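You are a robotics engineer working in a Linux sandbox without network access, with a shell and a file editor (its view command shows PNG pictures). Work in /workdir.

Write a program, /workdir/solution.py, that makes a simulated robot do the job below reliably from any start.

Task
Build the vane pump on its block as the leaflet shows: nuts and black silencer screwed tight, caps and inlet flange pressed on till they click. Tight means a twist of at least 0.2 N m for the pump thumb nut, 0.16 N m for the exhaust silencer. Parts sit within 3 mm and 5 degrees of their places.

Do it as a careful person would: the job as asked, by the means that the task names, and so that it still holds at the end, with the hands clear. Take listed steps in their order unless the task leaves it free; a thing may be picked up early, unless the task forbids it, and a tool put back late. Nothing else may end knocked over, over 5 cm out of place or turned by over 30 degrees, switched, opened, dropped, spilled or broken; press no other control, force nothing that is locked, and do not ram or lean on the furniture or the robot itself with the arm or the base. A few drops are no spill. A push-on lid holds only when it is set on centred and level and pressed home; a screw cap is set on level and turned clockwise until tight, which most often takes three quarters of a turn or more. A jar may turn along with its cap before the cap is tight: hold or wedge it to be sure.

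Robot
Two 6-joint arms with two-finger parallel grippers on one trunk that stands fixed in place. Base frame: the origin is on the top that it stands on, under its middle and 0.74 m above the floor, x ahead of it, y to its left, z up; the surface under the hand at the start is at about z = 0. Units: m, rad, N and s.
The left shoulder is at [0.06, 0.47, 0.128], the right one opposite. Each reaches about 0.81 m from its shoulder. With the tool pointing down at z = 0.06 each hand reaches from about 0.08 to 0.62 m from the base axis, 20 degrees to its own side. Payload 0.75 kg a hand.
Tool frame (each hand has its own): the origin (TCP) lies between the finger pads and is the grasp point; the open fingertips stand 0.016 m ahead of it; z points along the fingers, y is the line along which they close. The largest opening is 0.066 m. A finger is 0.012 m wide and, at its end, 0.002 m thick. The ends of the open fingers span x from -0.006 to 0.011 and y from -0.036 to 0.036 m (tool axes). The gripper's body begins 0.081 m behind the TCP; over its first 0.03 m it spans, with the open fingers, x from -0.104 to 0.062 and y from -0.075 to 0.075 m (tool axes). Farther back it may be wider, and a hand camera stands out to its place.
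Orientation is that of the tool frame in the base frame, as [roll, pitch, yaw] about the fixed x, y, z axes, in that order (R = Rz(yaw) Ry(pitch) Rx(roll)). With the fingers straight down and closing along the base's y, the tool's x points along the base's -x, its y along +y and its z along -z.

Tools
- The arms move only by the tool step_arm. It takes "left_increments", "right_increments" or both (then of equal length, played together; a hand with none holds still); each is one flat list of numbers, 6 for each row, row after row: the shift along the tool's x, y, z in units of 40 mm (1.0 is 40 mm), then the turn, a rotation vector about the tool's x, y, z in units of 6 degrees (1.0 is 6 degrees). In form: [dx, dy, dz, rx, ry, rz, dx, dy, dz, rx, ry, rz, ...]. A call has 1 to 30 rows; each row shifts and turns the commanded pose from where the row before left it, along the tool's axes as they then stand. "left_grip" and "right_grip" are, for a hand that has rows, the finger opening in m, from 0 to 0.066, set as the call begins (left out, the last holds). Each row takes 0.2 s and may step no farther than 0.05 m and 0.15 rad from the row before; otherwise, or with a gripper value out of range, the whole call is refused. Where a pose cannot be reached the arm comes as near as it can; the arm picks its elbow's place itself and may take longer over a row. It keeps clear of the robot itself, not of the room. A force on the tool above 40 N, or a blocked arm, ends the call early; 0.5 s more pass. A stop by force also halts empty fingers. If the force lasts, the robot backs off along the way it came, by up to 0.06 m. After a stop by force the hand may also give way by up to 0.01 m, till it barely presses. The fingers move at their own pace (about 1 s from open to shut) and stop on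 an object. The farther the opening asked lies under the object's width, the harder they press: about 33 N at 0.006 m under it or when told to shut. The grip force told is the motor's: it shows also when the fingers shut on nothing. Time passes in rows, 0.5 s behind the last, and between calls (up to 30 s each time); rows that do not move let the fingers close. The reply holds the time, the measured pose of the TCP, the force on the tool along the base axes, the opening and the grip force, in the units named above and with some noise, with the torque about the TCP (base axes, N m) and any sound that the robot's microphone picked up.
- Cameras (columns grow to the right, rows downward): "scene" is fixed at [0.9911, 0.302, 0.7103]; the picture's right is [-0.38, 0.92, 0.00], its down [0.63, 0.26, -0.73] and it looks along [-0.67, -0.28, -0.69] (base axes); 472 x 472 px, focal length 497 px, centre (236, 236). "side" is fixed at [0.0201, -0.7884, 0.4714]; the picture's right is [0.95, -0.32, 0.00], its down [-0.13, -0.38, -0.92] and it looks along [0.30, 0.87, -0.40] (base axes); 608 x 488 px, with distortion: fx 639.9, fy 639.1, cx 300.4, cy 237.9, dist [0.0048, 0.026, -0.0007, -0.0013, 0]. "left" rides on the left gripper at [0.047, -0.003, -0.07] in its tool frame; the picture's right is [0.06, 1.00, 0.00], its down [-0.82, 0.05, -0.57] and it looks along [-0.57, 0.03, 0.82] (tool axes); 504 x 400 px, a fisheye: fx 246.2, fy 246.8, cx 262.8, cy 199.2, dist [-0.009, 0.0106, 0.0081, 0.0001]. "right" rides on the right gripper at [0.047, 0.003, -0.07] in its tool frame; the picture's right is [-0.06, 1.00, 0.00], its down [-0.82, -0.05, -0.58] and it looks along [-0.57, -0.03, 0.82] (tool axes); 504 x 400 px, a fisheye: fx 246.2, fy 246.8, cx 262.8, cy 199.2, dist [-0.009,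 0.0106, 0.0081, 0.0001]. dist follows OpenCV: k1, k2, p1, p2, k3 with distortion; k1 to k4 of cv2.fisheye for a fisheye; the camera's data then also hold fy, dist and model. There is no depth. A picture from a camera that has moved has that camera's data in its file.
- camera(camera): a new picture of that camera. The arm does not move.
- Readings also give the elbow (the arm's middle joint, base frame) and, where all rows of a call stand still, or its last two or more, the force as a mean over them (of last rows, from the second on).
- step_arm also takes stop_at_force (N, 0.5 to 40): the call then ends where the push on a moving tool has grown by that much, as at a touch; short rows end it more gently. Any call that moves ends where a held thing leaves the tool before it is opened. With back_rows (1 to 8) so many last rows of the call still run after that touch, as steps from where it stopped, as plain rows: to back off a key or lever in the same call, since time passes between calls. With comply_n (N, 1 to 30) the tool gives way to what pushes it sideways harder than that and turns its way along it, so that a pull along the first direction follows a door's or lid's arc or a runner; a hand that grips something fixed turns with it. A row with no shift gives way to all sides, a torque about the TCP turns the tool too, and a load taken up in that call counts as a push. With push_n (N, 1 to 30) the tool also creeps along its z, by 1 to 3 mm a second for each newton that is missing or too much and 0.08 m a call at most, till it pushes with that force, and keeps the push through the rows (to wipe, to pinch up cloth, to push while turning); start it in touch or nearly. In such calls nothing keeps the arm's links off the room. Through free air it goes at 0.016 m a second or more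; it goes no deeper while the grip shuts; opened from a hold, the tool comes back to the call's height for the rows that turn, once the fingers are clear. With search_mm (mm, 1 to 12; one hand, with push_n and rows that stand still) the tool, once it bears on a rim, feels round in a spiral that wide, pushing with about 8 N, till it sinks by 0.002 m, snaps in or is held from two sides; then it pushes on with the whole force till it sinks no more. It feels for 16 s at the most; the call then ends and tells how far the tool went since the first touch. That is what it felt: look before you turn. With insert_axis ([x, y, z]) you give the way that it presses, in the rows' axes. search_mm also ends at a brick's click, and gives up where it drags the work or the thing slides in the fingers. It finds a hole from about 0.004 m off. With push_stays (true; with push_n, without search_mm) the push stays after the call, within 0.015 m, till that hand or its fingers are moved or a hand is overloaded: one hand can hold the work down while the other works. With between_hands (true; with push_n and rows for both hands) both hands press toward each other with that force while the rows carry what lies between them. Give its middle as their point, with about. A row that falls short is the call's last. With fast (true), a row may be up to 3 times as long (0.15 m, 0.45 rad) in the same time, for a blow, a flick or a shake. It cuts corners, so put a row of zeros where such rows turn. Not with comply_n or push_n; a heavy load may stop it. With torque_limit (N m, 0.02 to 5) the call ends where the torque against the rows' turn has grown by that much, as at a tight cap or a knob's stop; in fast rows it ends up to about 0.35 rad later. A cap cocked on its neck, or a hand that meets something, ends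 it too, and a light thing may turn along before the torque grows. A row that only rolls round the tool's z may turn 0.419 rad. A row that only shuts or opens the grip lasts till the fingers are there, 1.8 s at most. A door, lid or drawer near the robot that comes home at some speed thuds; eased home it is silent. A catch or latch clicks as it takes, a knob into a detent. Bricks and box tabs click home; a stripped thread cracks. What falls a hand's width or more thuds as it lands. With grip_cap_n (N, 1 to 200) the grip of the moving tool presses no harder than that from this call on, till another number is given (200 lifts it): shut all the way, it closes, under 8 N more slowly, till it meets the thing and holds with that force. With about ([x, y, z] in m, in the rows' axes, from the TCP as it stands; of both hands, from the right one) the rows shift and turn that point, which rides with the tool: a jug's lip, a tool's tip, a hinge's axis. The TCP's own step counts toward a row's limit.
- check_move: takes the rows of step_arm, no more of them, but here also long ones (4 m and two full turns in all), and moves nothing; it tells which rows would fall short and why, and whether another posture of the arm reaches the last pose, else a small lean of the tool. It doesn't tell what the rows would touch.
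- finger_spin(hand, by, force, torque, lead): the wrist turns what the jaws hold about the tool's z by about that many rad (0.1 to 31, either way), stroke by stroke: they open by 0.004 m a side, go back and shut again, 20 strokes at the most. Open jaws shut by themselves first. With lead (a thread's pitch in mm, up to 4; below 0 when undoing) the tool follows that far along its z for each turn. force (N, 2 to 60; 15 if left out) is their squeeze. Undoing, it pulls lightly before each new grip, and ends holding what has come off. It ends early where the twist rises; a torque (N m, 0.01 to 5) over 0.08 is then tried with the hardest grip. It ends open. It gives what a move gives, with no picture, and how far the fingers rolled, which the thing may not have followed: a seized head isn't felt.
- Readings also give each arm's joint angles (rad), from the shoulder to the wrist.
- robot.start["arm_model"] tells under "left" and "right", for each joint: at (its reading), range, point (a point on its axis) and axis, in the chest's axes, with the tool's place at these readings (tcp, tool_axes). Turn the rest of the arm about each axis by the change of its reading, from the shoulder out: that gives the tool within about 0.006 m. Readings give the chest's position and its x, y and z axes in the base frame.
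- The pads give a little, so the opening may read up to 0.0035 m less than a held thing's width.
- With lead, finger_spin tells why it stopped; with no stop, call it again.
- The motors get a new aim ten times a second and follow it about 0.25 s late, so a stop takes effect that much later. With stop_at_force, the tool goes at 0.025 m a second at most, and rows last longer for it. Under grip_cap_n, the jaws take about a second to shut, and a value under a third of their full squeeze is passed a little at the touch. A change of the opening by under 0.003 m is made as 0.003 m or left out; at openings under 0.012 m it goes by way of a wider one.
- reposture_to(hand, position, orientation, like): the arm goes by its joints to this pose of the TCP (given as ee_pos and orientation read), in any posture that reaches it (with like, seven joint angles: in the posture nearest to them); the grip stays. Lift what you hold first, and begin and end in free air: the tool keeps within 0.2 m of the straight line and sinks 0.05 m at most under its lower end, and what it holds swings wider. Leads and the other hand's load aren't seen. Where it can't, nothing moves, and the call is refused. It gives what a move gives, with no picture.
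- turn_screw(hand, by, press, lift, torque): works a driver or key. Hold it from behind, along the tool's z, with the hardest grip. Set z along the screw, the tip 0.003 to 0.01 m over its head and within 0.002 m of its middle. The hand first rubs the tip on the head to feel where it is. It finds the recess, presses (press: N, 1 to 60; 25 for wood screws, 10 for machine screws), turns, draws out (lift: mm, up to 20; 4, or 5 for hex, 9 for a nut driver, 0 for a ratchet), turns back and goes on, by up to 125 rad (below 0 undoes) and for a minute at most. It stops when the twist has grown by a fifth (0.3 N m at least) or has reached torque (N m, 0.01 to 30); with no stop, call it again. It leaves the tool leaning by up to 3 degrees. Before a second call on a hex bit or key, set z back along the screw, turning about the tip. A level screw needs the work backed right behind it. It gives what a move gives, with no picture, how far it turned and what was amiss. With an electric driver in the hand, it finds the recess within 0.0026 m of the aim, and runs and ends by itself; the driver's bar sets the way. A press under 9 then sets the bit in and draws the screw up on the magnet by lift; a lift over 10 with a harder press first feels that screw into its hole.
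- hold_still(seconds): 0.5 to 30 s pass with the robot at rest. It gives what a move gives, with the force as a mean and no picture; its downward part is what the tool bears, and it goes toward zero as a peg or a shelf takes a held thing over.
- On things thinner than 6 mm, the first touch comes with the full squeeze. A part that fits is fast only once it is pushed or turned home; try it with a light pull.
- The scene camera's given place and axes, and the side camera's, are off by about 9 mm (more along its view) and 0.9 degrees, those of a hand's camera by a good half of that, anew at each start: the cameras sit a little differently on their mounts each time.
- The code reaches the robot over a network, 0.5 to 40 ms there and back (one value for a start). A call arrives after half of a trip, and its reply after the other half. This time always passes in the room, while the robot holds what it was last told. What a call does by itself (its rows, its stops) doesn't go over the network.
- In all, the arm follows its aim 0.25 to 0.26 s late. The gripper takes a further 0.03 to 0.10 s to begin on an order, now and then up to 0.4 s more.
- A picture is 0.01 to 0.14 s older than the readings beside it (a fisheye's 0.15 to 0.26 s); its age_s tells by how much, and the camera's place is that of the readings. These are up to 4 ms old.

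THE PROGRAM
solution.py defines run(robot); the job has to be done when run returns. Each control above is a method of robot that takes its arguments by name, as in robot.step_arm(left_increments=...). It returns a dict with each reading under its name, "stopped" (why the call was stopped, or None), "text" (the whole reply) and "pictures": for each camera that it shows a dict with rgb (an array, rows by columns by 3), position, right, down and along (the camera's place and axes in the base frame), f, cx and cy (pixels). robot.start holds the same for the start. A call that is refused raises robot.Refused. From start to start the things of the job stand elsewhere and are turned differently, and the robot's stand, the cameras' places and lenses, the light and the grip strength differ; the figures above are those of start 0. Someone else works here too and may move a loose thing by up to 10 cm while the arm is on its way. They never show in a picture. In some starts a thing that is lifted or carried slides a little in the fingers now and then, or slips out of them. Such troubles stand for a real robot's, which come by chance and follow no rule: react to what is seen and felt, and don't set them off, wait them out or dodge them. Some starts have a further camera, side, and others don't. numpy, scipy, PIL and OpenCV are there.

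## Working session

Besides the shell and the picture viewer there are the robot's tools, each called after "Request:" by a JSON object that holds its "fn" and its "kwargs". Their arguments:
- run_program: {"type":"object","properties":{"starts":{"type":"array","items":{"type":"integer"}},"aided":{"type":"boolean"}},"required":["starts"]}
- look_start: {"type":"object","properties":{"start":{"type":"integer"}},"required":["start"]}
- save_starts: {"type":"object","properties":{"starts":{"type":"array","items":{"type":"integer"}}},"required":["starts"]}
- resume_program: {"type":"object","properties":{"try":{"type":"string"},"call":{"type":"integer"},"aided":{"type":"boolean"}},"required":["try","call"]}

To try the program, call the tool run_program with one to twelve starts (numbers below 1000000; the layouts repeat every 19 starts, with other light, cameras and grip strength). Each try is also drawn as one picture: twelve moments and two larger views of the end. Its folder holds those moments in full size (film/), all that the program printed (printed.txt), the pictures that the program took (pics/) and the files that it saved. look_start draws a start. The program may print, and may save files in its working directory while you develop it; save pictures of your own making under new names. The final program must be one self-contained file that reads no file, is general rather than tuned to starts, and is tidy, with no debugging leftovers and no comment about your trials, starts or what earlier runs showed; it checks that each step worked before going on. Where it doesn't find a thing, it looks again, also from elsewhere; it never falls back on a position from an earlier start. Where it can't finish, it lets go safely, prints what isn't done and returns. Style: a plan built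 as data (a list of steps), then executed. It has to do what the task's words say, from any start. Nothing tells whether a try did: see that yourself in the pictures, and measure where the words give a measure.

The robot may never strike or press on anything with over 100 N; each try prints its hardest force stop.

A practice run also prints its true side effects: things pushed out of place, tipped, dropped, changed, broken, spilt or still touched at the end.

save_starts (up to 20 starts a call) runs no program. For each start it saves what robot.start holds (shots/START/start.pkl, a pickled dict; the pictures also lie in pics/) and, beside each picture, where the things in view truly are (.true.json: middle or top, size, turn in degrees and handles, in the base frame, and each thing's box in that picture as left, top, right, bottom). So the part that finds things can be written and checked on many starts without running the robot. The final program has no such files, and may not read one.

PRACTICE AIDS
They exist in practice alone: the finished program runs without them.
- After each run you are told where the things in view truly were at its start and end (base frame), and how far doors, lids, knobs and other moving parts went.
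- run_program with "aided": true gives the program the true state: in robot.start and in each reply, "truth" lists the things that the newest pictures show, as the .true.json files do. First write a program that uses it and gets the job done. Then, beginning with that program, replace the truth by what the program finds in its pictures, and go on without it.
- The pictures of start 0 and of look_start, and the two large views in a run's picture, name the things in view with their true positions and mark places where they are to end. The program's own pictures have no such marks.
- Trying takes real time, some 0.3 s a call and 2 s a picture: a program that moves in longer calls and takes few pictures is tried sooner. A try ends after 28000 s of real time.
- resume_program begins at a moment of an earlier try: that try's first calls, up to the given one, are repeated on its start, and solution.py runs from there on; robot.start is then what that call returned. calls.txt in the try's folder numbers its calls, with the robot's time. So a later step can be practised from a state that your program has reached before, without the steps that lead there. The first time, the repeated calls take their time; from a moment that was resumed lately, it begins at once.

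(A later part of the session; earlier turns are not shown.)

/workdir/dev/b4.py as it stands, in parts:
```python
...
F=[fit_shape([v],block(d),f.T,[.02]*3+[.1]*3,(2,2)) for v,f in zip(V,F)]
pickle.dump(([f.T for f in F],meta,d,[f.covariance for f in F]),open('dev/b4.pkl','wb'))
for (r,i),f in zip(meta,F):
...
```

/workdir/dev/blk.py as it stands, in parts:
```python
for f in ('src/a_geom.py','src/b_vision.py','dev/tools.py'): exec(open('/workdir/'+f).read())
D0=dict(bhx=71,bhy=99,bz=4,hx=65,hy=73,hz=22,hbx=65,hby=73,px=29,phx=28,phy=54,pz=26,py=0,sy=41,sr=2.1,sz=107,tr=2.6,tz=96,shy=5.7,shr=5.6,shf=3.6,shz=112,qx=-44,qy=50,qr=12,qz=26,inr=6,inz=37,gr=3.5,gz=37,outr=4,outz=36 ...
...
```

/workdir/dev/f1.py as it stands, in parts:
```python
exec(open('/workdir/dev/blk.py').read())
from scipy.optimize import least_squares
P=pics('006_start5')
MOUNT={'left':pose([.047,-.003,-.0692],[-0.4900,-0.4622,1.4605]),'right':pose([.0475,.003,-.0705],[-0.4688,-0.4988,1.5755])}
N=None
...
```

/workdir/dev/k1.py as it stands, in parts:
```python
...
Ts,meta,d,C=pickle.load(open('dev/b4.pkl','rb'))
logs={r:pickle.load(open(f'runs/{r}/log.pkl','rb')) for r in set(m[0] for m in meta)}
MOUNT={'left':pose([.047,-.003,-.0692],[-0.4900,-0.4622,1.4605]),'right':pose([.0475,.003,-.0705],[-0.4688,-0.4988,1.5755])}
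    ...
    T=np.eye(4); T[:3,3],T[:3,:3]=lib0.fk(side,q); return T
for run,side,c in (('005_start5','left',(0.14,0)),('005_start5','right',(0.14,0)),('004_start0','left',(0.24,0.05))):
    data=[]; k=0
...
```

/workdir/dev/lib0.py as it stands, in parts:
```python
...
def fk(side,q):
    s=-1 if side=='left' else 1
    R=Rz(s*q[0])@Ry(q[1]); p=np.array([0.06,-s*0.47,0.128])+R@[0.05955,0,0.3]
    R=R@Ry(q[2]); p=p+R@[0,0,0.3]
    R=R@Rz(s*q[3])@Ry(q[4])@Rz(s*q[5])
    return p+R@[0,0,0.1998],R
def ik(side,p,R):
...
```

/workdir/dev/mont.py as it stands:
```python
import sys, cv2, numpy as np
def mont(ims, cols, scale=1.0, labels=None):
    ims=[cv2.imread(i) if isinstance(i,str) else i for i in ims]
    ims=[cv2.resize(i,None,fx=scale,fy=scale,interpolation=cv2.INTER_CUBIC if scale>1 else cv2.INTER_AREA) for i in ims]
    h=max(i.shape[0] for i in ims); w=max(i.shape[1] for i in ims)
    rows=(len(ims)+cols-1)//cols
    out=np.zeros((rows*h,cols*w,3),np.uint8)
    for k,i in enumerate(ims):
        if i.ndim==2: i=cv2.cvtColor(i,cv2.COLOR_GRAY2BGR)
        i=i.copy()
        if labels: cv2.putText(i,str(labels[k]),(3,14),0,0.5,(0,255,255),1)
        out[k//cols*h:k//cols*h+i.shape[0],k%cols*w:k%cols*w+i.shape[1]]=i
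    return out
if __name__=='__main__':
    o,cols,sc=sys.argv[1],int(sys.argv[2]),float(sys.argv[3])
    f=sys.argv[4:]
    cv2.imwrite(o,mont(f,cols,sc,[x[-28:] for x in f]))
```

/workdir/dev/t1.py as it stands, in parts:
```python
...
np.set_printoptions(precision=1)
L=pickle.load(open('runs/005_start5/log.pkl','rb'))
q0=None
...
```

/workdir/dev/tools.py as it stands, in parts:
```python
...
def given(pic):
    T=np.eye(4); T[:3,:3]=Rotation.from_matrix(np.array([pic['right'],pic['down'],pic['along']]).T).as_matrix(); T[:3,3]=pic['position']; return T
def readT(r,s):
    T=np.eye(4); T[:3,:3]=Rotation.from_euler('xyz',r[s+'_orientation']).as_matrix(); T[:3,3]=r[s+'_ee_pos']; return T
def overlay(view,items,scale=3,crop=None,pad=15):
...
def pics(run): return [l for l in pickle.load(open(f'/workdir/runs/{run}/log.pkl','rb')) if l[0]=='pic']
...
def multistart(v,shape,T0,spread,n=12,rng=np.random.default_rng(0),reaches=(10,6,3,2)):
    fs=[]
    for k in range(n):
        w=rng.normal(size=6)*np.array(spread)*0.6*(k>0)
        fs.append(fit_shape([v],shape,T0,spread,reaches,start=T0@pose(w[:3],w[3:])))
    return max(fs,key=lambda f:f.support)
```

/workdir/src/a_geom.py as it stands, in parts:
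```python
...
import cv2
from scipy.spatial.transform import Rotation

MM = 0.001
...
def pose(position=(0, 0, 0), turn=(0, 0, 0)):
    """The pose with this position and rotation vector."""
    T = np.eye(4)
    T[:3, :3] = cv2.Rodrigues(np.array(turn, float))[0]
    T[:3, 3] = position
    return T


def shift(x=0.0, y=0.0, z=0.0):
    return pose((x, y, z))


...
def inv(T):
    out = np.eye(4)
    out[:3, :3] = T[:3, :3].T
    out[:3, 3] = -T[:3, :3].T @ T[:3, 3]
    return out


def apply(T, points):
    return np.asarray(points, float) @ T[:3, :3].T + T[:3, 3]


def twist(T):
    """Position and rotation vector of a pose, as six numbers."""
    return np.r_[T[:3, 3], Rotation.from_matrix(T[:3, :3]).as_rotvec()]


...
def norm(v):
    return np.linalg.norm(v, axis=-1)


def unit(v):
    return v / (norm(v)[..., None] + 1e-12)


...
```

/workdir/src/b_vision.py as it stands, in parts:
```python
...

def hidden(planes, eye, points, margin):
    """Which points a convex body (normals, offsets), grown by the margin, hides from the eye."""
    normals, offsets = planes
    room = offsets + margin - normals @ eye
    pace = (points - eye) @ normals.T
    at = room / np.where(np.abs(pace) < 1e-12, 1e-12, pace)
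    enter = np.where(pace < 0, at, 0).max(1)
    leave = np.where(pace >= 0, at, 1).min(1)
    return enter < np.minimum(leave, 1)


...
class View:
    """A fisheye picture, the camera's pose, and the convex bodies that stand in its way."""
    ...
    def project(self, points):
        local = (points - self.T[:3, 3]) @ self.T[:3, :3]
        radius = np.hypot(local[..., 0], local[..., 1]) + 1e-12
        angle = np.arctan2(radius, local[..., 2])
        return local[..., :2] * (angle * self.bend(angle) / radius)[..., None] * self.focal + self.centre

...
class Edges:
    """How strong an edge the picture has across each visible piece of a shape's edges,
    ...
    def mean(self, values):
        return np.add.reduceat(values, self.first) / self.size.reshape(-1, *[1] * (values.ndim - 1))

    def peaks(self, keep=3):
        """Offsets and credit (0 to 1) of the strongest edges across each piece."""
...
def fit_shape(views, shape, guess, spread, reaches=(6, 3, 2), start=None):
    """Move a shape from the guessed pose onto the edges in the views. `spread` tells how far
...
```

```bash
cd /workdir; python3 - <<'EOF'
s=open('src/b_vision.py').read()
s=s.replace('''def hidden(planes''','''class Wire:
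    """A straight edge from a to b (mm)."""
    solid, weight = False, 1.0

    def __init__(self, a, b, count=16):
        self.points = (np.array(a) + np.outer((np.arange(count) + 0.5) / count, np.subtract(b, a))) * MM
        self.tangents = np.tile(unit(np.subtract(b, a)), (count, 1))

    def lines(self, eye):
        return [(self.points, self.tangents, np.full(len(self.points), True))]


def hull(points):
    """The convex body round these points."""
    equations = np.unique(ConvexHull(points).equations.round(6), axis=0)
    return equations[:, :3], -equations[:, 3]


def hidden(planes''',1)
open('src/b_vision.py','w').write(s)
s=open('src/a_geom.py').read()
s=s.replace('from scipy.spatial.transform','from scipy.optimize import least_squares\nfrom scipy.spatial import ConvexHull\nfrom scipy.spatial.transform')
open('src/a_geom.py','w').write(s)
EOF
cat > dev/f2.py <<'EOF'
exec(open('/workdir/dev/blk.py').read())
P=pics('006_start5')
MOUNT={'left':pose([.047,-.003,-.0692],[-0.4900,-0.4622,1.4605]),'right':pose([.0475,.003,-.0705],[-0.4688,-0.4988,1.5755])}
def fingers(d,gap):
    g=type('D',(),d); S=[]
    for s in (1,-1):
        f=lambda x,y,z:(x,s*(y+gap/2),z)
        S+=[Wire(f(7.2,g.ty,16),f(-0.6,g.ty,16),8),Wire(f(g.ax,g.ay,14),f(g.bx,g.by,-44),48),Wire(f(g.cx,g.cy,14),f(g.dx,g.dy,-12),24),Wire(f(g.dx,g.dy,-12),f(g.ex,g.ey,-30),24)]
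    return S
d=dict(ty=0.3,ax=-2.3,ay=0.4,bx=-24,by=6.9,cx=8.6,cy=2.6,dx=14.1,dy=14,ex=17.8,ey=21.8)
items=[(View(l[3],MOUNT[l[1]]),l[4][l[1]+'_finger_gap']*1000,l[1]) for l in P[:18] if l[4][l[1]+'_finger_gap']>0.006]
T={s:multistart(v,fingers(d,g),np.eye(4),[.004]*3+[.01]*3,n=20,reaches=(16,10,6,3)).T for v,g,s in items if g>60}
keys=list(d)
for reach in (6,4,3,2,2,2):
    data=[]
    for v,g,s in items:
        sh=fingers(d,g); e=Edges(v,sh,T[s],reach+1); cols=[]
        for k in keys:
            pts=np.concatenate([w.points for w in fingers({**d,k:d[k]+1e-4},g)])
            cols.append(((v.project(apply(T[s],pts[e.index]))-e.pixels)*e.normals).sum(1)/1e-4)
        J=np.zeros((e.count,len(keys)+12)); J[:,:len(keys)]=e.mean(np.array(cols).T); o=len(keys)+6*(s=='right'); J[:,o:o+6]=e.rates
        data.append((J,e.weight,*e.peaks()))
    J,w,place,credit=(np.concatenate(c) for c in zip(*data)); x=np.zeros(J.shape[1])
    for width in np.geomspace(0.6*reach,max(0.2*reach,0.5),8):
        pr=np.r_[np.full(len(keys),0.5),np.tile([.005]*3+[.006]*3,2)]**-2.
        r=place-(J@x)[:,None]; m=credit*np.exp(-0.5*(r/width)**2); bel=w[:,None]*m*credit/(m.sum(1,keepdims=True)+0.1)/(0.4+width)**2
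        x=np.linalg.solve((J.T*bel.sum(1))@J+np.diag(pr),J.T@(bel*place).sum(1)-pr*np.r_[np.zeros(len(keys)),twist(T['left']),twist(T['right'])])
    for k,dx in zip(keys,x): d[k]+=dx
    for i,s in enumerate(('left','right')): o=len(keys)+6*i; T[s]=T[s]@pose(x[o:o+3],x[o+3:o+6])
print({k:round(float(v),2) for k,v in d.items()},(m.max(1)*w).sum()/w.sum())
for s in T: print(s,twist(T[s])*[1000,1000,1000,57,57,57])
for v,g,s in items:
    f=fit_shape([v],fingers(d,g),np.eye(4),[.004]*3+[.01]*3,(3,2,2),start=T[s]); print(s,g,round(f.score,2),twist(f.T)*[1000,1000,1000,57,57,57])
R={'left':[],'right':[]}
for st in range(19):
    S=pickle.load(open(f'shots/{st}/start.pkl','rb'))
    for s in R:
        v=View(S['pictures'][s],MOUNT[s]); f=multistart(v,fingers(d,66),np.eye(4),[.004]*3+[.01]*3,n=10,reaches=(20,12,6,3,2))
        R[s].append(twist(f.T)*[1000,1000,1000,57,57,57]); print(st,s,round(f.score,2),R[s][-1])
for s in R: print(s,np.mean(R[s],0),np.std(R[s],0))
cv2.imwrite('v/a.png',mont([overlay(v,[(fingers(d,g),T[s])],3) for v,g,s in (items[0],items[11])],1,1))
EOF
python3 dev/f2.py
```

```text
{'ty': -0.01, 'ax': -2.19, 'ay': 0.18, 'bx': -23.34, 'by': 6.08, 'cx': 8.61, 'cy': 2.76, 'dx': 13.78, 'dy': 14.26, 'ex': 17.35, 'ey': 22.26} 0.9430763896335372
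left [-1.783  2.48   1.698 -0.299 -0.24   0.51 ]
right [ 1.89  -0.14  -3.452  0.278  0.237 -0.047]
left 66.10000000000001 0.99 [-1.83   2.524  1.881 -0.246 -0.196  0.533]
left 56.0 0.99 [-1.777  2.498  1.754 -0.268 -0.208  0.52 ]
left 45.8 0.99 [-1.6    2.472  1.331 -0.272 -0.208  0.533]
left 36.0 0.99 [-1.81   2.488  1.817 -0.27  -0.199  0.535]
left 25.9 0.98 [-1.632  2.444  1.354 -0.263 -0.223  0.532]
left 16.1 0.97 [-2.138  2.499  2.425 -0.318 -0.253  0.466]
left 8.0 0.97 [-1.556  2.388  1.057 -0.4   -0.258  0.268]
right 66.10000000000001 0.99 [ 1.802 -0.164 -3.226  0.169  0.237 -0.064]
right 56.0 0.99 [ 1.862 -0.16  -3.374  0.205  0.22  -0.075]
right 45.8 0.98 [ 2.055 -0.154 -3.812  0.179  0.227 -0.134]
right 36.0 0.98 [ 1.856 -0.175 -3.369  0.193  0.216 -0.169]
right 25.9 0.96 [ 2.008 -0.177 -3.715  0.19   0.221 -0.25 ]
right 16.1 0.97 [ 1.637 -0.189 -2.897  0.147  0.207 -0.322]
right 8.0 0.94 [ 1.685 -0.164 -3.028  0.203  0.166 -0.267]
0 left 0.98 [ 5.112  1.03  -5.748  0.133  0.008  0.231]
0 right 0.98 [ 0.27  -0.176  1.834 -0.094 -0.275 -0.015]
1 left 0.98 [-0.025 -0.757  2.55   0.463  0.077 -0.026]
1 right 0.95 [ 1.198 -1.216 -3.99  -0.127 -0.007  0.232]
2 left 0.97 [-2.993 -3.447 -4.078 -0.513 -0.122  1.125]
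2 right 0.93 [-6.329  0.263 -0.529  0.336 -0.642 -0.612]
3 left 0.98 [-4.209 -2.213  4.675  0.482  0.367  0.22 ]
3 right 0.98 [-5.87   2.547  5.535 -0.107  0.091 -0.092]
4 left 0.98 [ 3.891 -0.26  -2.208  0.232  0.249 -0.176]
4 right 0.68 [ 7.102 -0.801 -1.273  0.001  0.088  0.97 ]
5 left 0.98 [-1.774  2.495  1.804 -0.245 -0.151  0.516]
5 right 0.96 [ 1.873 -0.171 -3.301  0.177  0.276 -0.085]
6 left 0.98 [-3.54  -4.512 -7.134  0.223 -0.421  0.034]
6 right 0.98 [ 2.59  -5.717  4.754  0.297  0.018 -0.151]
7 left 0.98 [ 4.415 -6.312  6.084  0.221  0.42  -0.122]
7 right 0.98 [-1.58  -6.914 -3.241 -0.01   0.186 -0.019]
8 left 0.97 [ 1.95   2.468 -0.394  0.362  0.171  0.052]
8 right 0.97 [-1.033  4.405  8.152  0.139  0.245 -0.012]
9 left 0.97 [-8.218 -0.994 -0.375  0.162 -0.224 -0.198]
9 right 0.97 [-0.496  0.811  1.372  0.107  0.001 -0.125]
10 left 0.97 [-3.754  2.805  7.482  0.401  0.229 -0.023]
10 right 0.97 [-1.37  -1.239  0.934 -0.005 -0.185  0.   ]
11 left 0.97 [-3.71  -1.731  6.679  0.243 -0.129  0.371]
11 right 0.98 [-8.296  3.978  3.68  -0.308 -0.085 -0.048]
12 left 0.98 [-1.282 -0.515 -2.313 -0.102 -0.201  0.402]
12 right 0.98 [-1.038 -0.911  3.784  0.057  0.047 -0.144]
13 left 0.96 [-0.733 -1.113 -1.193  0.15   0.164  0.717]
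13 right 0.99 [ 0.183 -1.227  0.456 -0.07  -0.026  0.007]
14 left 0.99 [ 0.697  1.164 -2.743 -0.078 -0.162 -0.12 ]
14 right 0.98 [-9.639  1.595  3.747  0.57  -0.061 -0.605]
15 left 0.98 [ 0.514  0.263 -0.689  0.086  0.134 -0.125]
15 right 0.98 [-4.887 -0.927  5.035  0.54  -0.113 -0.558]
16 left 0.98 [3.899 7.23  3.457 0.063 0.022 0.159]
16 right 0.97 [  9.878   0.499 -13.447   0.103  -0.26   -0.372]
17 left 0.97 [ 2.487 -1.949 -8.432  0.429  0.263  0.17 ]
17 right 0.92 [-1.458  0.82   1.663  0.116  0.197 -0.824]
18 left 0.98 [-4.424  0.414  1.813  0.037  0.171  0.465]
18 right 0.97 [-0.884  1.856  0.639 -0.306  0.276  0.194]
left [-0.616 -0.312 -0.04   0.145  0.046  0.193] [3.547 2.903 4.449 0.247 0.219 0.335]
right [-1.041 -0.133  0.832  0.075 -0.012 -0.119] [4.639 2.68  4.607 0.233 0.219 0.378]
```

```bash
cd /workdir; cat > dev/k2.py <<'EOF'
exec(open('/workdir/dev/blk.py').read())
import lib0
Ts,meta,d,C=pickle.load(open('dev/b4.pkl','rb'))
logs={r:pickle.load(open(f'runs/{r}/log.pkl','rb')) for r in set(m[0] for m in meta)}
MOUNT={'left':pose([.047,-.003,-.0692],[-0.4900,-0.4622,1.4605]),'right':pose([.0475,.003,-.0705],[-0.4688,-0.4988,1.5755])}
FIT={('005_start5','left'):[-1.783,2.48,1.698,-0.299,-0.24,0.51],('005_start5','right'):[1.89,-0.14,-3.452,0.278,0.237,-0.047],('004_start0','left'):[5.112,1.03,-5.748,0.133,0.008,0.231]}
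def FK(side,q):
    T=np.eye(4); T[:3,3],T[:3,:3]=lib0.fk(side,q); return T
def lev(q):
    a=0.3*np.sin(q[1])+0.06*np.cos(q[1]); b=0.3*np.sin(q[1]+q[2]); c=0.2*np.sin(q[1]+q[2]+q[4])
    return np.array([0,a+0.7*b+0.3*c,0.7*b+0.3*c,0,0.3*c,0])
for run,side,c in (('005_start5','left',(0.14,0)),('005_start5','right',(0.14,0)),('004_start0','left',(0.24,0.05))):
    data=[]; k=0
    f=np.array(FIT[run,side]); M=inv(pose(f[:3]*MM,f[3:]/57))@MOUNT[side]
    for l in logs[run]:
        if l[0]!='pic': last=l; continue
        if (run,k) in meta and l[1]==side:
            j=meta.index((run,k)); Tr=readT(l[4],side); q=lib0.ik(side,Tr[:3,3],Tr[:3,:3]); qc=lib0.ik(side,last[2],last[3])
            lag=q-qc-[0,-0.006+0.063*(0.3*np.sin(q[1])+0.06*np.cos(q[1])+0.3*np.sin(q[1]+q[2])),0.007,0,0,0]
            data.append((q,inv(given(l[3]))@Ts[j],np.clip(lag/[.003,.02,.01,.004,.005,.004],-1,1),l[2],C[j]))
        k+=1
    B=shift(c[0]-d['rx']*MM,c[1],0)
    def res(x,pr,show=False):
        r=[]
        for q,CB,s,tag,cov in data:
            qq=q+x[:6]+x[18:24]*lev(q)+x[24:30]*s
            e=twist(inv(pose(x[12:15],x[15:18])@FK(side,qq)@pose(x[6:9],x[9:12])@M@CB@shift(0.03,0,0.08))@B@shift(0.03,0,0.08))
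            if show: print(tag,e*[1000,1000,1000,57,57,57],s)
            r+=list(e/[.0004,.0004,.0004,.003,.003,.002])
        return np.r_[r,x/pr]
    t=1e-6
    for name,pr in (('plain',[.05]*6+[t]*6+[t]*6+[t]*12),('flex',[.05]*6+[t]*6+[t]*6+[.1]*6+[t]*6),('flex+back',[.05]*6+[t]*6+[t]*6+[.1]*6+[.005]*6),('flex+back+W',[.05]*6+[t]*6+[.005]*3+[t]*3+[.1]*6+[.005]*6),('all',[.05]*6+[.003]*3+[.01]*3+[.005]*3+[.01]*3+[.1]*6+[.005]*6)):
        s=least_squares(res,np.zeros(30),args=(np.array(pr),),loss='soft_l1',x_scale=np.array(pr))
        print(run,side,name,len(data),'rms',np.sqrt(np.mean(s.fun[:-30].reshape(-1,6)**2,0))*[.4,.4,.4,.17,.17,.11],'\n   dq',s.x[:6]*57.3,'mount',s.x[6:9]*1000,s.x[9:12]*57.3,'\n   W',s.x[12:15]*1000,s.x[15:18]*57.3,'flex',s.x[[19,20,22]]*1000,'back',s.x[24:]*1000)
EOF
python3 dev/k2.py
```

```text
005_start5 left plain 28 rms [0.412  0.4273 0.5647 0.1126 0.1559 0.0855] 
   dq [-0.3075 -0.6326  0.5073  1.1488 -0.6639  0.2593] mount [ 0. -0.  0.] [ 0.  0. -0.] 
   W [-0.  0.  0.] [-0.  0.  0.] flex [ 0. -0. -0.] back [ 0. -0.  0.  0. -0. -0.]
005_start5 left flex 28 rms [0.4145 0.3713 0.5077 0.1236 0.16   0.0856] 
   dq [-0.31   -1.011   0.3785  1.1526 -0.6767  0.2549] mount [ 0. -0. -0.] [ 0.  0. -0.] 
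   W [-0.  0.  0.] [-0.  0.  0.] flex [ 15.6931  12.3871 -60.9589] back [ 0.  0.  0.  0.  0. -0.]
005_start5 left flex+back 28 rms [0.3142 0.3378 0.5228 0.1244 0.1539 0.0853] 
   dq [-0.308  -1.0481  0.4165  1.1538 -0.6679  0.2521] mount [ 0. -0. -0.] [ 0.  0. -0.] 
   W [-0.  0.  0.] [-0.  0.  0.] flex [ 17.4955   8.5327 -68.3208] back [0.3804 0.5459 0.7627 1.0805 0.5976 0.2362]
005_start5 left flex+back+W 28 rms [0.3112 0.2464 0.5309 0.1189 0.1519 0.0869] 
   dq [-0.552  -0.2504 -0.2683  1.161  -0.7919  0.0074] mount [ 0. -0.  0.] [ 0.  0. -0.] 
   W [-2.7089  1.0193  2.3895] [-0.  0.  0.] flex [  4.5726  35.2268 -43.4015] back [0.5411 0.5582 0.7664 0.8721 0.5688 0.307 ]
005_start5 left all 28 rms [0.2494 0.199  0.3943 0.0681 0.1055 0.0694] 
   dq [-0.1235 -0.4567 -0.3431  0.7375 -0.5531  0.2745] mount [0.0555 0.0839 0.3769] [ 0.1729  0.0212 -0.0109] 
   W [-1.3885  0.6255  1.2305] [0.0357 0.3857 0.1647] flex [-0.4572 33.5463 15.7486] back [0.4278 0.1694 0.2329 1.0444 0.3513 0.0995]
005_start5 right plain 11 rms [0.3052 0.6532 0.759  0.215  0.1951 0.1104] 
   dq [-1.3079 -0.97    0.8289  3.6503 -0.213  -1.7354] mount [0. 0. 0.] [-0. -0. -0.] 
   W [-0. -0. -0.] [ 0.  0. -0.] flex [ 0. -0. -0.] back [-0. -0.  0.  0. -0. -0.]
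005_start5 right flex 11 rms [0.2092 0.4276 0.3848 0.1546 0.2407 0.1134] 
   dq [-1.316  -1.5998  1.4235  3.6485 -0.3097 -1.754 ] mount [ 0.  0. -0.] [-0.  0. -0.] 
   W [-0. -0.  0.] [ 0.  0. -0.] flex [  22.6528  -33.0378 -139.6792] back [-0. -0.  0.  0. -0. -0.]
005_start5 right flex+back 11 rms [0.2197 0.3281 0.3256 0.1644 0.2339 0.1069] 
   dq [-1.316  -1.5104  1.5158  3.6412 -0.2975 -1.7501] mount [0. 0. 0.] [-0. -0. -0.] 
   W [-0. -0. -0.] [ 0.  0. -0.] flex [ 19.8695 -44.3497 -95.2429] back [-0.3104  0.5171  1.335   0.3903  0.2861 -0.6342]
005_start5 right flex+back+W 11 rms [0.1631 0.3108 0.2876 0.1554 0.1862 0.1018] 
   dq [-0.9881 -0.4929  0.4585  3.6581 -0.3621 -1.4252] mount [-0.  0.  0.] [-0. -0. -0.] 
   W [ 1.6349 -3.5339  1.9614] [0. 0. 0.] flex [  1.1344  -4.581  -29.0796] back [-0.1502  0.4424  1.3389 -0.8991  0.1717 -0.4696]
005_start5 right all 11 rms [0.1714 0.1589 0.1891 0.1356 0.0992 0.0574] 
   dq [-0.9674 -0.7965  0.6112  3.4179 -0.2087 -1.3561] mount [0.0999 0.0169 0.4067] [-0.1193 -0.0239 -0.0492] 
   W [ 0.5809 -2.6519  1.8024] [ 0.017   0.3417 -0.0078] flex [  2.7404 -16.2065  -6.3886] back [-0.0463  0.0159  0.6493  0.2998  0.1446 -0.5273]
004_start0 left plain 8 rms [0.4149 0.8071 0.9469 0.1473 0.1612 0.059 ] 
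   dq [ 0.8029 -0.3465  0.4309 -0.5921 -1.4916 -3.1627] mount [-0. -0.  0.] [ 0. -0.  0.] 
   W [-0.  0. -0.] [-0. -0.  0.] flex [ 0. -0. -0.] back [ 0. -0. -0. -0. -0. -0.]
004_start0 left flex 8 rms [0.3415 0.4473 0.1627 0.2295 0.1266 0.0776] 
   dq [ 0.8237 -0.7452  2.0322 -0.6397 -1.6266 -3.1413] mount [ 0. -0.  0.] [0. 0. 0.] 
   W [-0.  0. -0.] [-0. -0.  0.] flex [  11.666  -112.3367 -106.8348] back [-0. -0.  0. -0. -0. -0.]
004_start0 left flex+back 8 rms [0.3798 0.3899 0.1304 0.2298 0.1287 0.0751] 
   dq [ 0.8049 -0.7507  2.0348 -0.6086 -1.6298 -3.1598] mount [ 0. -0.  0.] [0. 0. 0.] 
   W [-0.  0. -0.] [-0. -0.  0.] flex [  11.3822 -112.6086  -98.3901] back [-0.3349 -0.2472 -0.0979 -0.8234 -0.4909 -0.721 ]
004_start0 left flex+back+W 8 rms [0.1496 0.1533 0.1766 0.0691 0.13   0.0449] 
   dq [ 0.2634  0.556  -0.4072 -0.5667 -1.4533 -3.7126] mount [ 0. -0.  0.] [0. 0. 0.] 
   W [-6.0384  0.6552  1.1577] [-0.  0.  0.] flex [ -8.7248  -4.1868 -10.1323] back [-0.4007 -0.1585  0.4764 -0.4549  0.0155 -0.6159]
004_start0 left all 8 rms [0.0837 0.1526 0.1325 0.071  0.0917 0.0424] 
   dq [ 0.5883  0.4096 -0.3072 -0.6422 -1.4223 -3.6284] mount [-0.1346 -0.0817 -0.1009] [0.011  0.1363 0.0911] 
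   W [-3.5365 -0.389   1.4305] [-0.1419  0.0633  0.3258] flex [ -4.2173 -10.4632  -7.7473] back [-0.2193 -0.226   0.2272 -0.0022  0.0122 -0.4884]
```

```bash
cd /workdir; cat > dev/t3.py <<'EOF'
exec(open('/workdir/dev/blk.py').read())
import lib0
for st in range(19):
    S=pickle.load(open(f'shots/{st}/start.pkl','rb'))
    if st==0: print(S.keys()); print(S['arm_model']['left']); print({k:v for k,v in S['pictures']['left'].items() if k!='rgb'})
    out=[]
    for s in ('left','right'):
        p,R=lib0.fk(s,np.array(S[s+'_joint angles'])[lib0.IDX]); out+=[np.round((p-S[s+'_ee_pos'])*1000,1),S[s+'_ee_pos']]
    print(st,S['chest position'],S['chest axes'][0],*out)
EOF
python3 dev/t3.py; python3 - <<'EOF'
import cv2,sys
sys.path.insert(0,'/workdir/dev')
from mont import mont
import os
ims=[];lab=[]
for s in (1,4,8,10,12,14,17,2):
    f=f'/workdir/shots/{s}/pics/000_scene.png'
    ims.append(cv2.imread(f)); lab.append(str(s))
cv2.imwrite('/workdir/v/a.png',mont(ims,4,1.0,lab))
EOF
```

```text
dict_keys(['stopped', 'text', 'time_s', 'left_ee_pos', 'left_orientation', 'left_ft_force', 'left_torque', 'left_finger_gap', 'left_finger_force', 'left_joint angles', 'left_elbow', 'right_ee_pos', 'right_orientation', 'right_ft_force', 'right_torque', 'right_finger_gap', 'right_finger_force', 'right_joint angles', 'right_elbow', 'chest position', 'chest axes', 'pictures', 'arm_model'])
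{'at': [0.90356, 0.31346, 0.0, 1.0266, 0.00035, 1.81497, 0.90146], 'range': [[-3.05433, 3.05433], [-1.81514, 1.22173], [0.0, 0.0], [0.03491, 3.10669], [-3.05433, 3.05433], [-1.8326, 2.19911], [-3.05433, 3.05433]], 'point': [[0.06, 0.47, -0.048], [0.06, 0.47, 0.0], [0.06, 0.47, 0.0], [0.1523, 0.3528, 0.2671], [0.2728, 0.1999, 0.3128], [0.333, 0.1234, 0.3356], [0.3321, 0.1245, 0.2309]], 'axis': [[0.0, 0.0, -1.0], [0.7855, 0.6188, 0.0], [0.0, 0.0, 0.0], [0.7855, 0.6188, 0.0], [-0.6024, 0.7647, -0.2286], [0.7856, 0.6188, -0.0004], [0.0086, -0.0104, 0.9999]], 'slides': [False, False, False, False, False, False, False], 'tcp': [0.3314, 0.1255, 0.1359], 'tool_axes': [[-1.0, 0.0014, 0.0078], [0.0015, 0.9999, 0.0104], [-0.0078, 0.0104, -0.9999]]}
{'position': array([0.2857, 0.1217, 0.3333]), 'right': array([-0.0582,  0.9983,  0.0106]), 'down': array([0.8207, 0.0418, 0.5698]), 'along': array([ 0.5683,  0.0419, -0.8217]), 'f': 246.2, 'cx': 262.8, 'cy': 199.2, 'fy': 246.8, 'dist': array([-0.009 ,  0.0106,  0.0081,  0.0001]), 'model': 'fisheye', 'age_s': 0.19}
0 [-0.0, 0.0, 0.128] [1.0, -0.0002, 0.0] [-0.1 -0.1 -0.1] [0.3314, 0.1254, 0.2639] [-0.1  0.1 -0.4] [0.3275, -0.1352, 0.2645]
1 [-0.0, 0.0001, 0.128] [1.0, -0.0002, 0.0] [-0.   0.1 -0.1] [0.3412, 0.0968, 0.2639] [ 0.2 -0.2  0.4] [0.3243, -0.1433, 0.2644]
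2 [-0.0, -0.0001, 0.1279] [1.0, -0.0002, 0.0] [0.2 0.5 0.3] [0.3148, 0.1635, 0.2641] [ 0.2  0.1 -0.2] [0.2675, -0.1115, 0.2967]
3 [-0.0, 0.0002, 0.128] [1.0, -0.0002, 0.0] [-0.2  0.1 -0.4] [0.3396, 0.103, 0.2639] [-0.2  0.2  0. ] [0.3227, -0.1455, 0.2643]
4 [-0.0, -0.0001, 0.1279] [1.0, 0.0, 0.0] [-0.1 -0.4 -0.6] [0.3459, 0.3142, 0.2989] [-0.2 -0.2  0.2] [0.3002, -0.4698, 0.326]
5 [0.0, -0.0, 0.1281] [1.0, -0.0002, 0.0] [0.4 0.4 0.1] [0.324, 0.1432, 0.2635] [0.  0.1 0. ] [0.3227, -0.147, 0.2639]
6 [-0.0001, 0.0, 0.1279] [1.0, -0.0002, 0.0] [-0.2 -0.3 -0.6] [0.3061, 0.1788, 0.2654] [ 0.2  0.1 -0.6] [0.2893, -0.027, 0.2632]
7 [-0.0, 0.0001, 0.128] [1.0, -0.0002, 0.0] [-0.3  0.2  0.4] [0.296, 0.1954, 0.3147] [-0.3  0.2 -0.7] [0.3317, -0.1254, 0.2648]
8 [0.0, -0.0001, 0.128] [1.0, -0.0002, 0.0] [-0.2 -0.4 -0.3] [0.3146, 0.1633, 0.2647] [-0.1  0.  -0.5] [0.3215, -0.1493, 0.2639]
9 [0.0002, -0.0001, 0.1281] [1.0, -0.0002, 0.0] [0.2 0.  0.1] [0.3466, 0.0734, 0.2635] [-0.2  0.6 -0. ] [0.3405, -0.2435, 0.2653]
10 [0.0001, -0.0001, 0.128] [1.0, -0.0002, 0.0] [0.1 0.4 0.2] [0.3379, 0.1081, 0.2629] [ 0.1 -0.1 -0.3] [0.3064, -0.1778, 0.3055]
11 [0.0002, -0.0002, 0.1279] [1.0, -0.0002, 0.0] [-0.4 -0.1 -0.4] [0.3006, 0.4702, 0.326] [ 0.4  0.2 -0.7] [0.2652, -0.3245, 0.3716]
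12 [-0.0001, 0.0001, 0.1278] [1.0, 0.0, 0.0] [ 0.1 -0.3  0.1] [0.2857, 0.3059, 0.3499] [-0.4  0.5 -0. ] [0.3004, -0.4704, 0.3262]
13 [0.0002, 0.0001, 0.1279] [1.0, 0.0, 0.0] [-0.1  0.2 -0.2] [0.3972, 0.4705, 0.285] [ 0.2 -0.4 -0.6] [0.3467, -0.3118, 0.2898]
14 [0.0001, 0.0, 0.1279] [1.0, -0.0002, 0.0] [-0.6 -0.1 -0.2] [0.2879, 0.0406, 0.263] [-0.4  0.1 -0.3] [0.3426, -0.2409, 0.2651]
15 [0.0001, -0.0, 0.1279] [1.0, -0.0002, 0.0] [-0.1 -0.3 -0.2] [0.2849, 0.0566, 0.2634] [-0.2  0.4 -0.2] [0.3064, -0.1777, 0.293]
16 [0.0002, 0.0001, 0.128] [1.0, 0.0, 0.0] [-0.2  0.1  0.3] [0.3139, 0.1649, 0.2875] [-0.1  0.3 -0.7] [0.3391, -0.1039, 0.2642]
17 [0.0001, -0.0001, 0.128] [1.0, -0.0002, 0.0] [-0.1  0.1  0. ] [0.3413, 0.0968, 0.2638] [ 0.  -0.  -0.5] [0.3122, -0.1673, 0.2651]
18 [-0.0001, 0.0, 0.1281] [1.0, 0.0, 0.0] [-0.2  0.1 -0.5] [0.3159, 0.1606, 0.2643] [ 0.3 -0.2  0. ] [0.3348, -0.1152, 0.2636]
```

View /workdir/v/a.png

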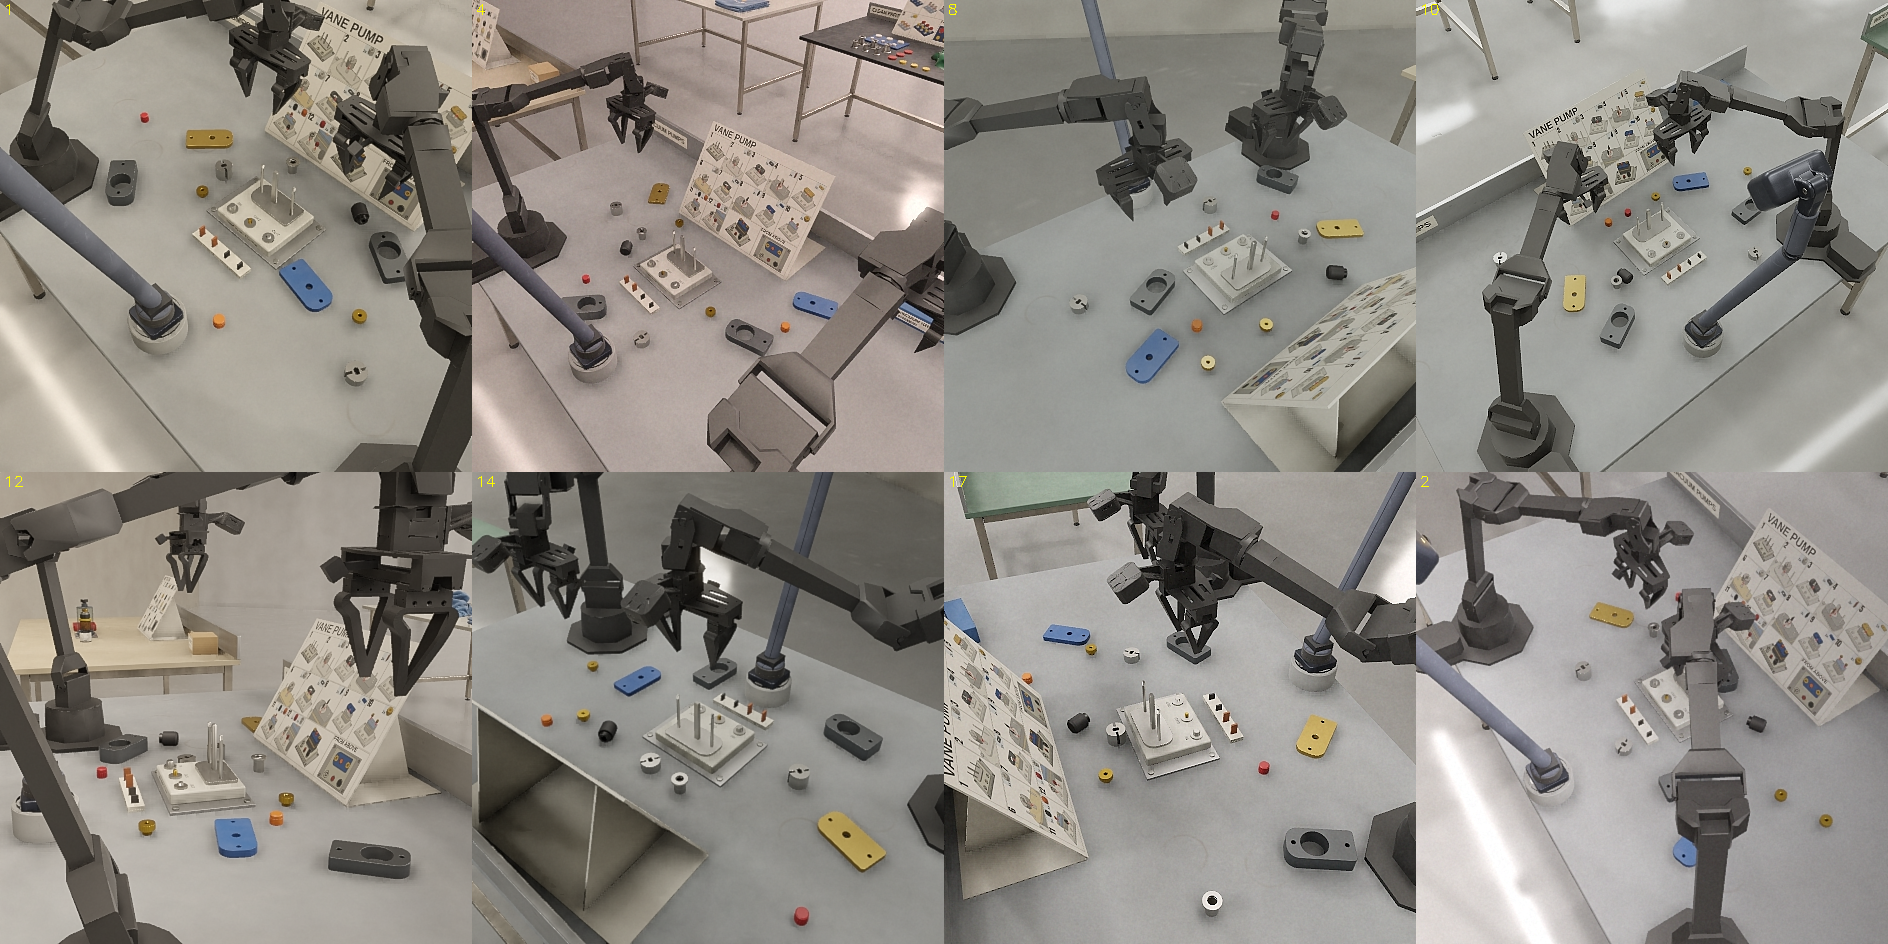

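```bash
cd /workdir; cat > dev/t4.py <<'EOF'
exec(open('/workdir/dev/blk.py').read())
import lib0
np.set_printoptions(precision=2)
rows=[]
for run in ('007_start5','007_start4','005_start5','004_start0'):
  for l in pickle.load(open(f'runs/{run}/log.pkl','rb')):
    if l[0] in('lag','off','go'):
        s=l[1]; q=np.array(l[4][s+'_joint angles'])[lib0.IDX]
        rows.append((q[2],norm(np.array(l[4][s+'_ft_force'])),l[4][s+'_ft_force'][2]))
rows=np.array(rows)
for lo in np.arange(0.3,2.7,0.15):
    m=(rows[:,0]>=lo)&(rows[:,0]<lo+.15)
    if m.any(): print(round(lo,2),m.sum(),rows[m,1].max().round(1),rows[m,2].min(),rows[m,2].max())
EOF
python3 dev/t4.py
```

```text
0.3 7 31.1 -9.2 -0.3
0.45 17 34.4 -10.9 7.6
0.6 3 33.4 -6.1 9.2
0.75 27 31.3 -9.8 7.3
0.9 62 28.0 -9.5 7.5
1.05 32 26.4 -9.8 6.9
1.2 9 26.6 -8.4 6.9
1.35 10 20.8 -2.7 4.7
1.5 15 18.7 -6.3 -1.1
1.65 34 17.8 -8.8 6.8
1.8 62 17.7 -8.2 6.8
1.95 10 15.8 -11.8 12.3
2.1 7 15.1 -9.9 -0.4
2.25 16 12.9 -7.9 3.7
2.4 12 14.1 -9.0 4.2
2.55 3 12.7 -9.0 0.0
2.7 2 12.5 -0.8 2.5
```

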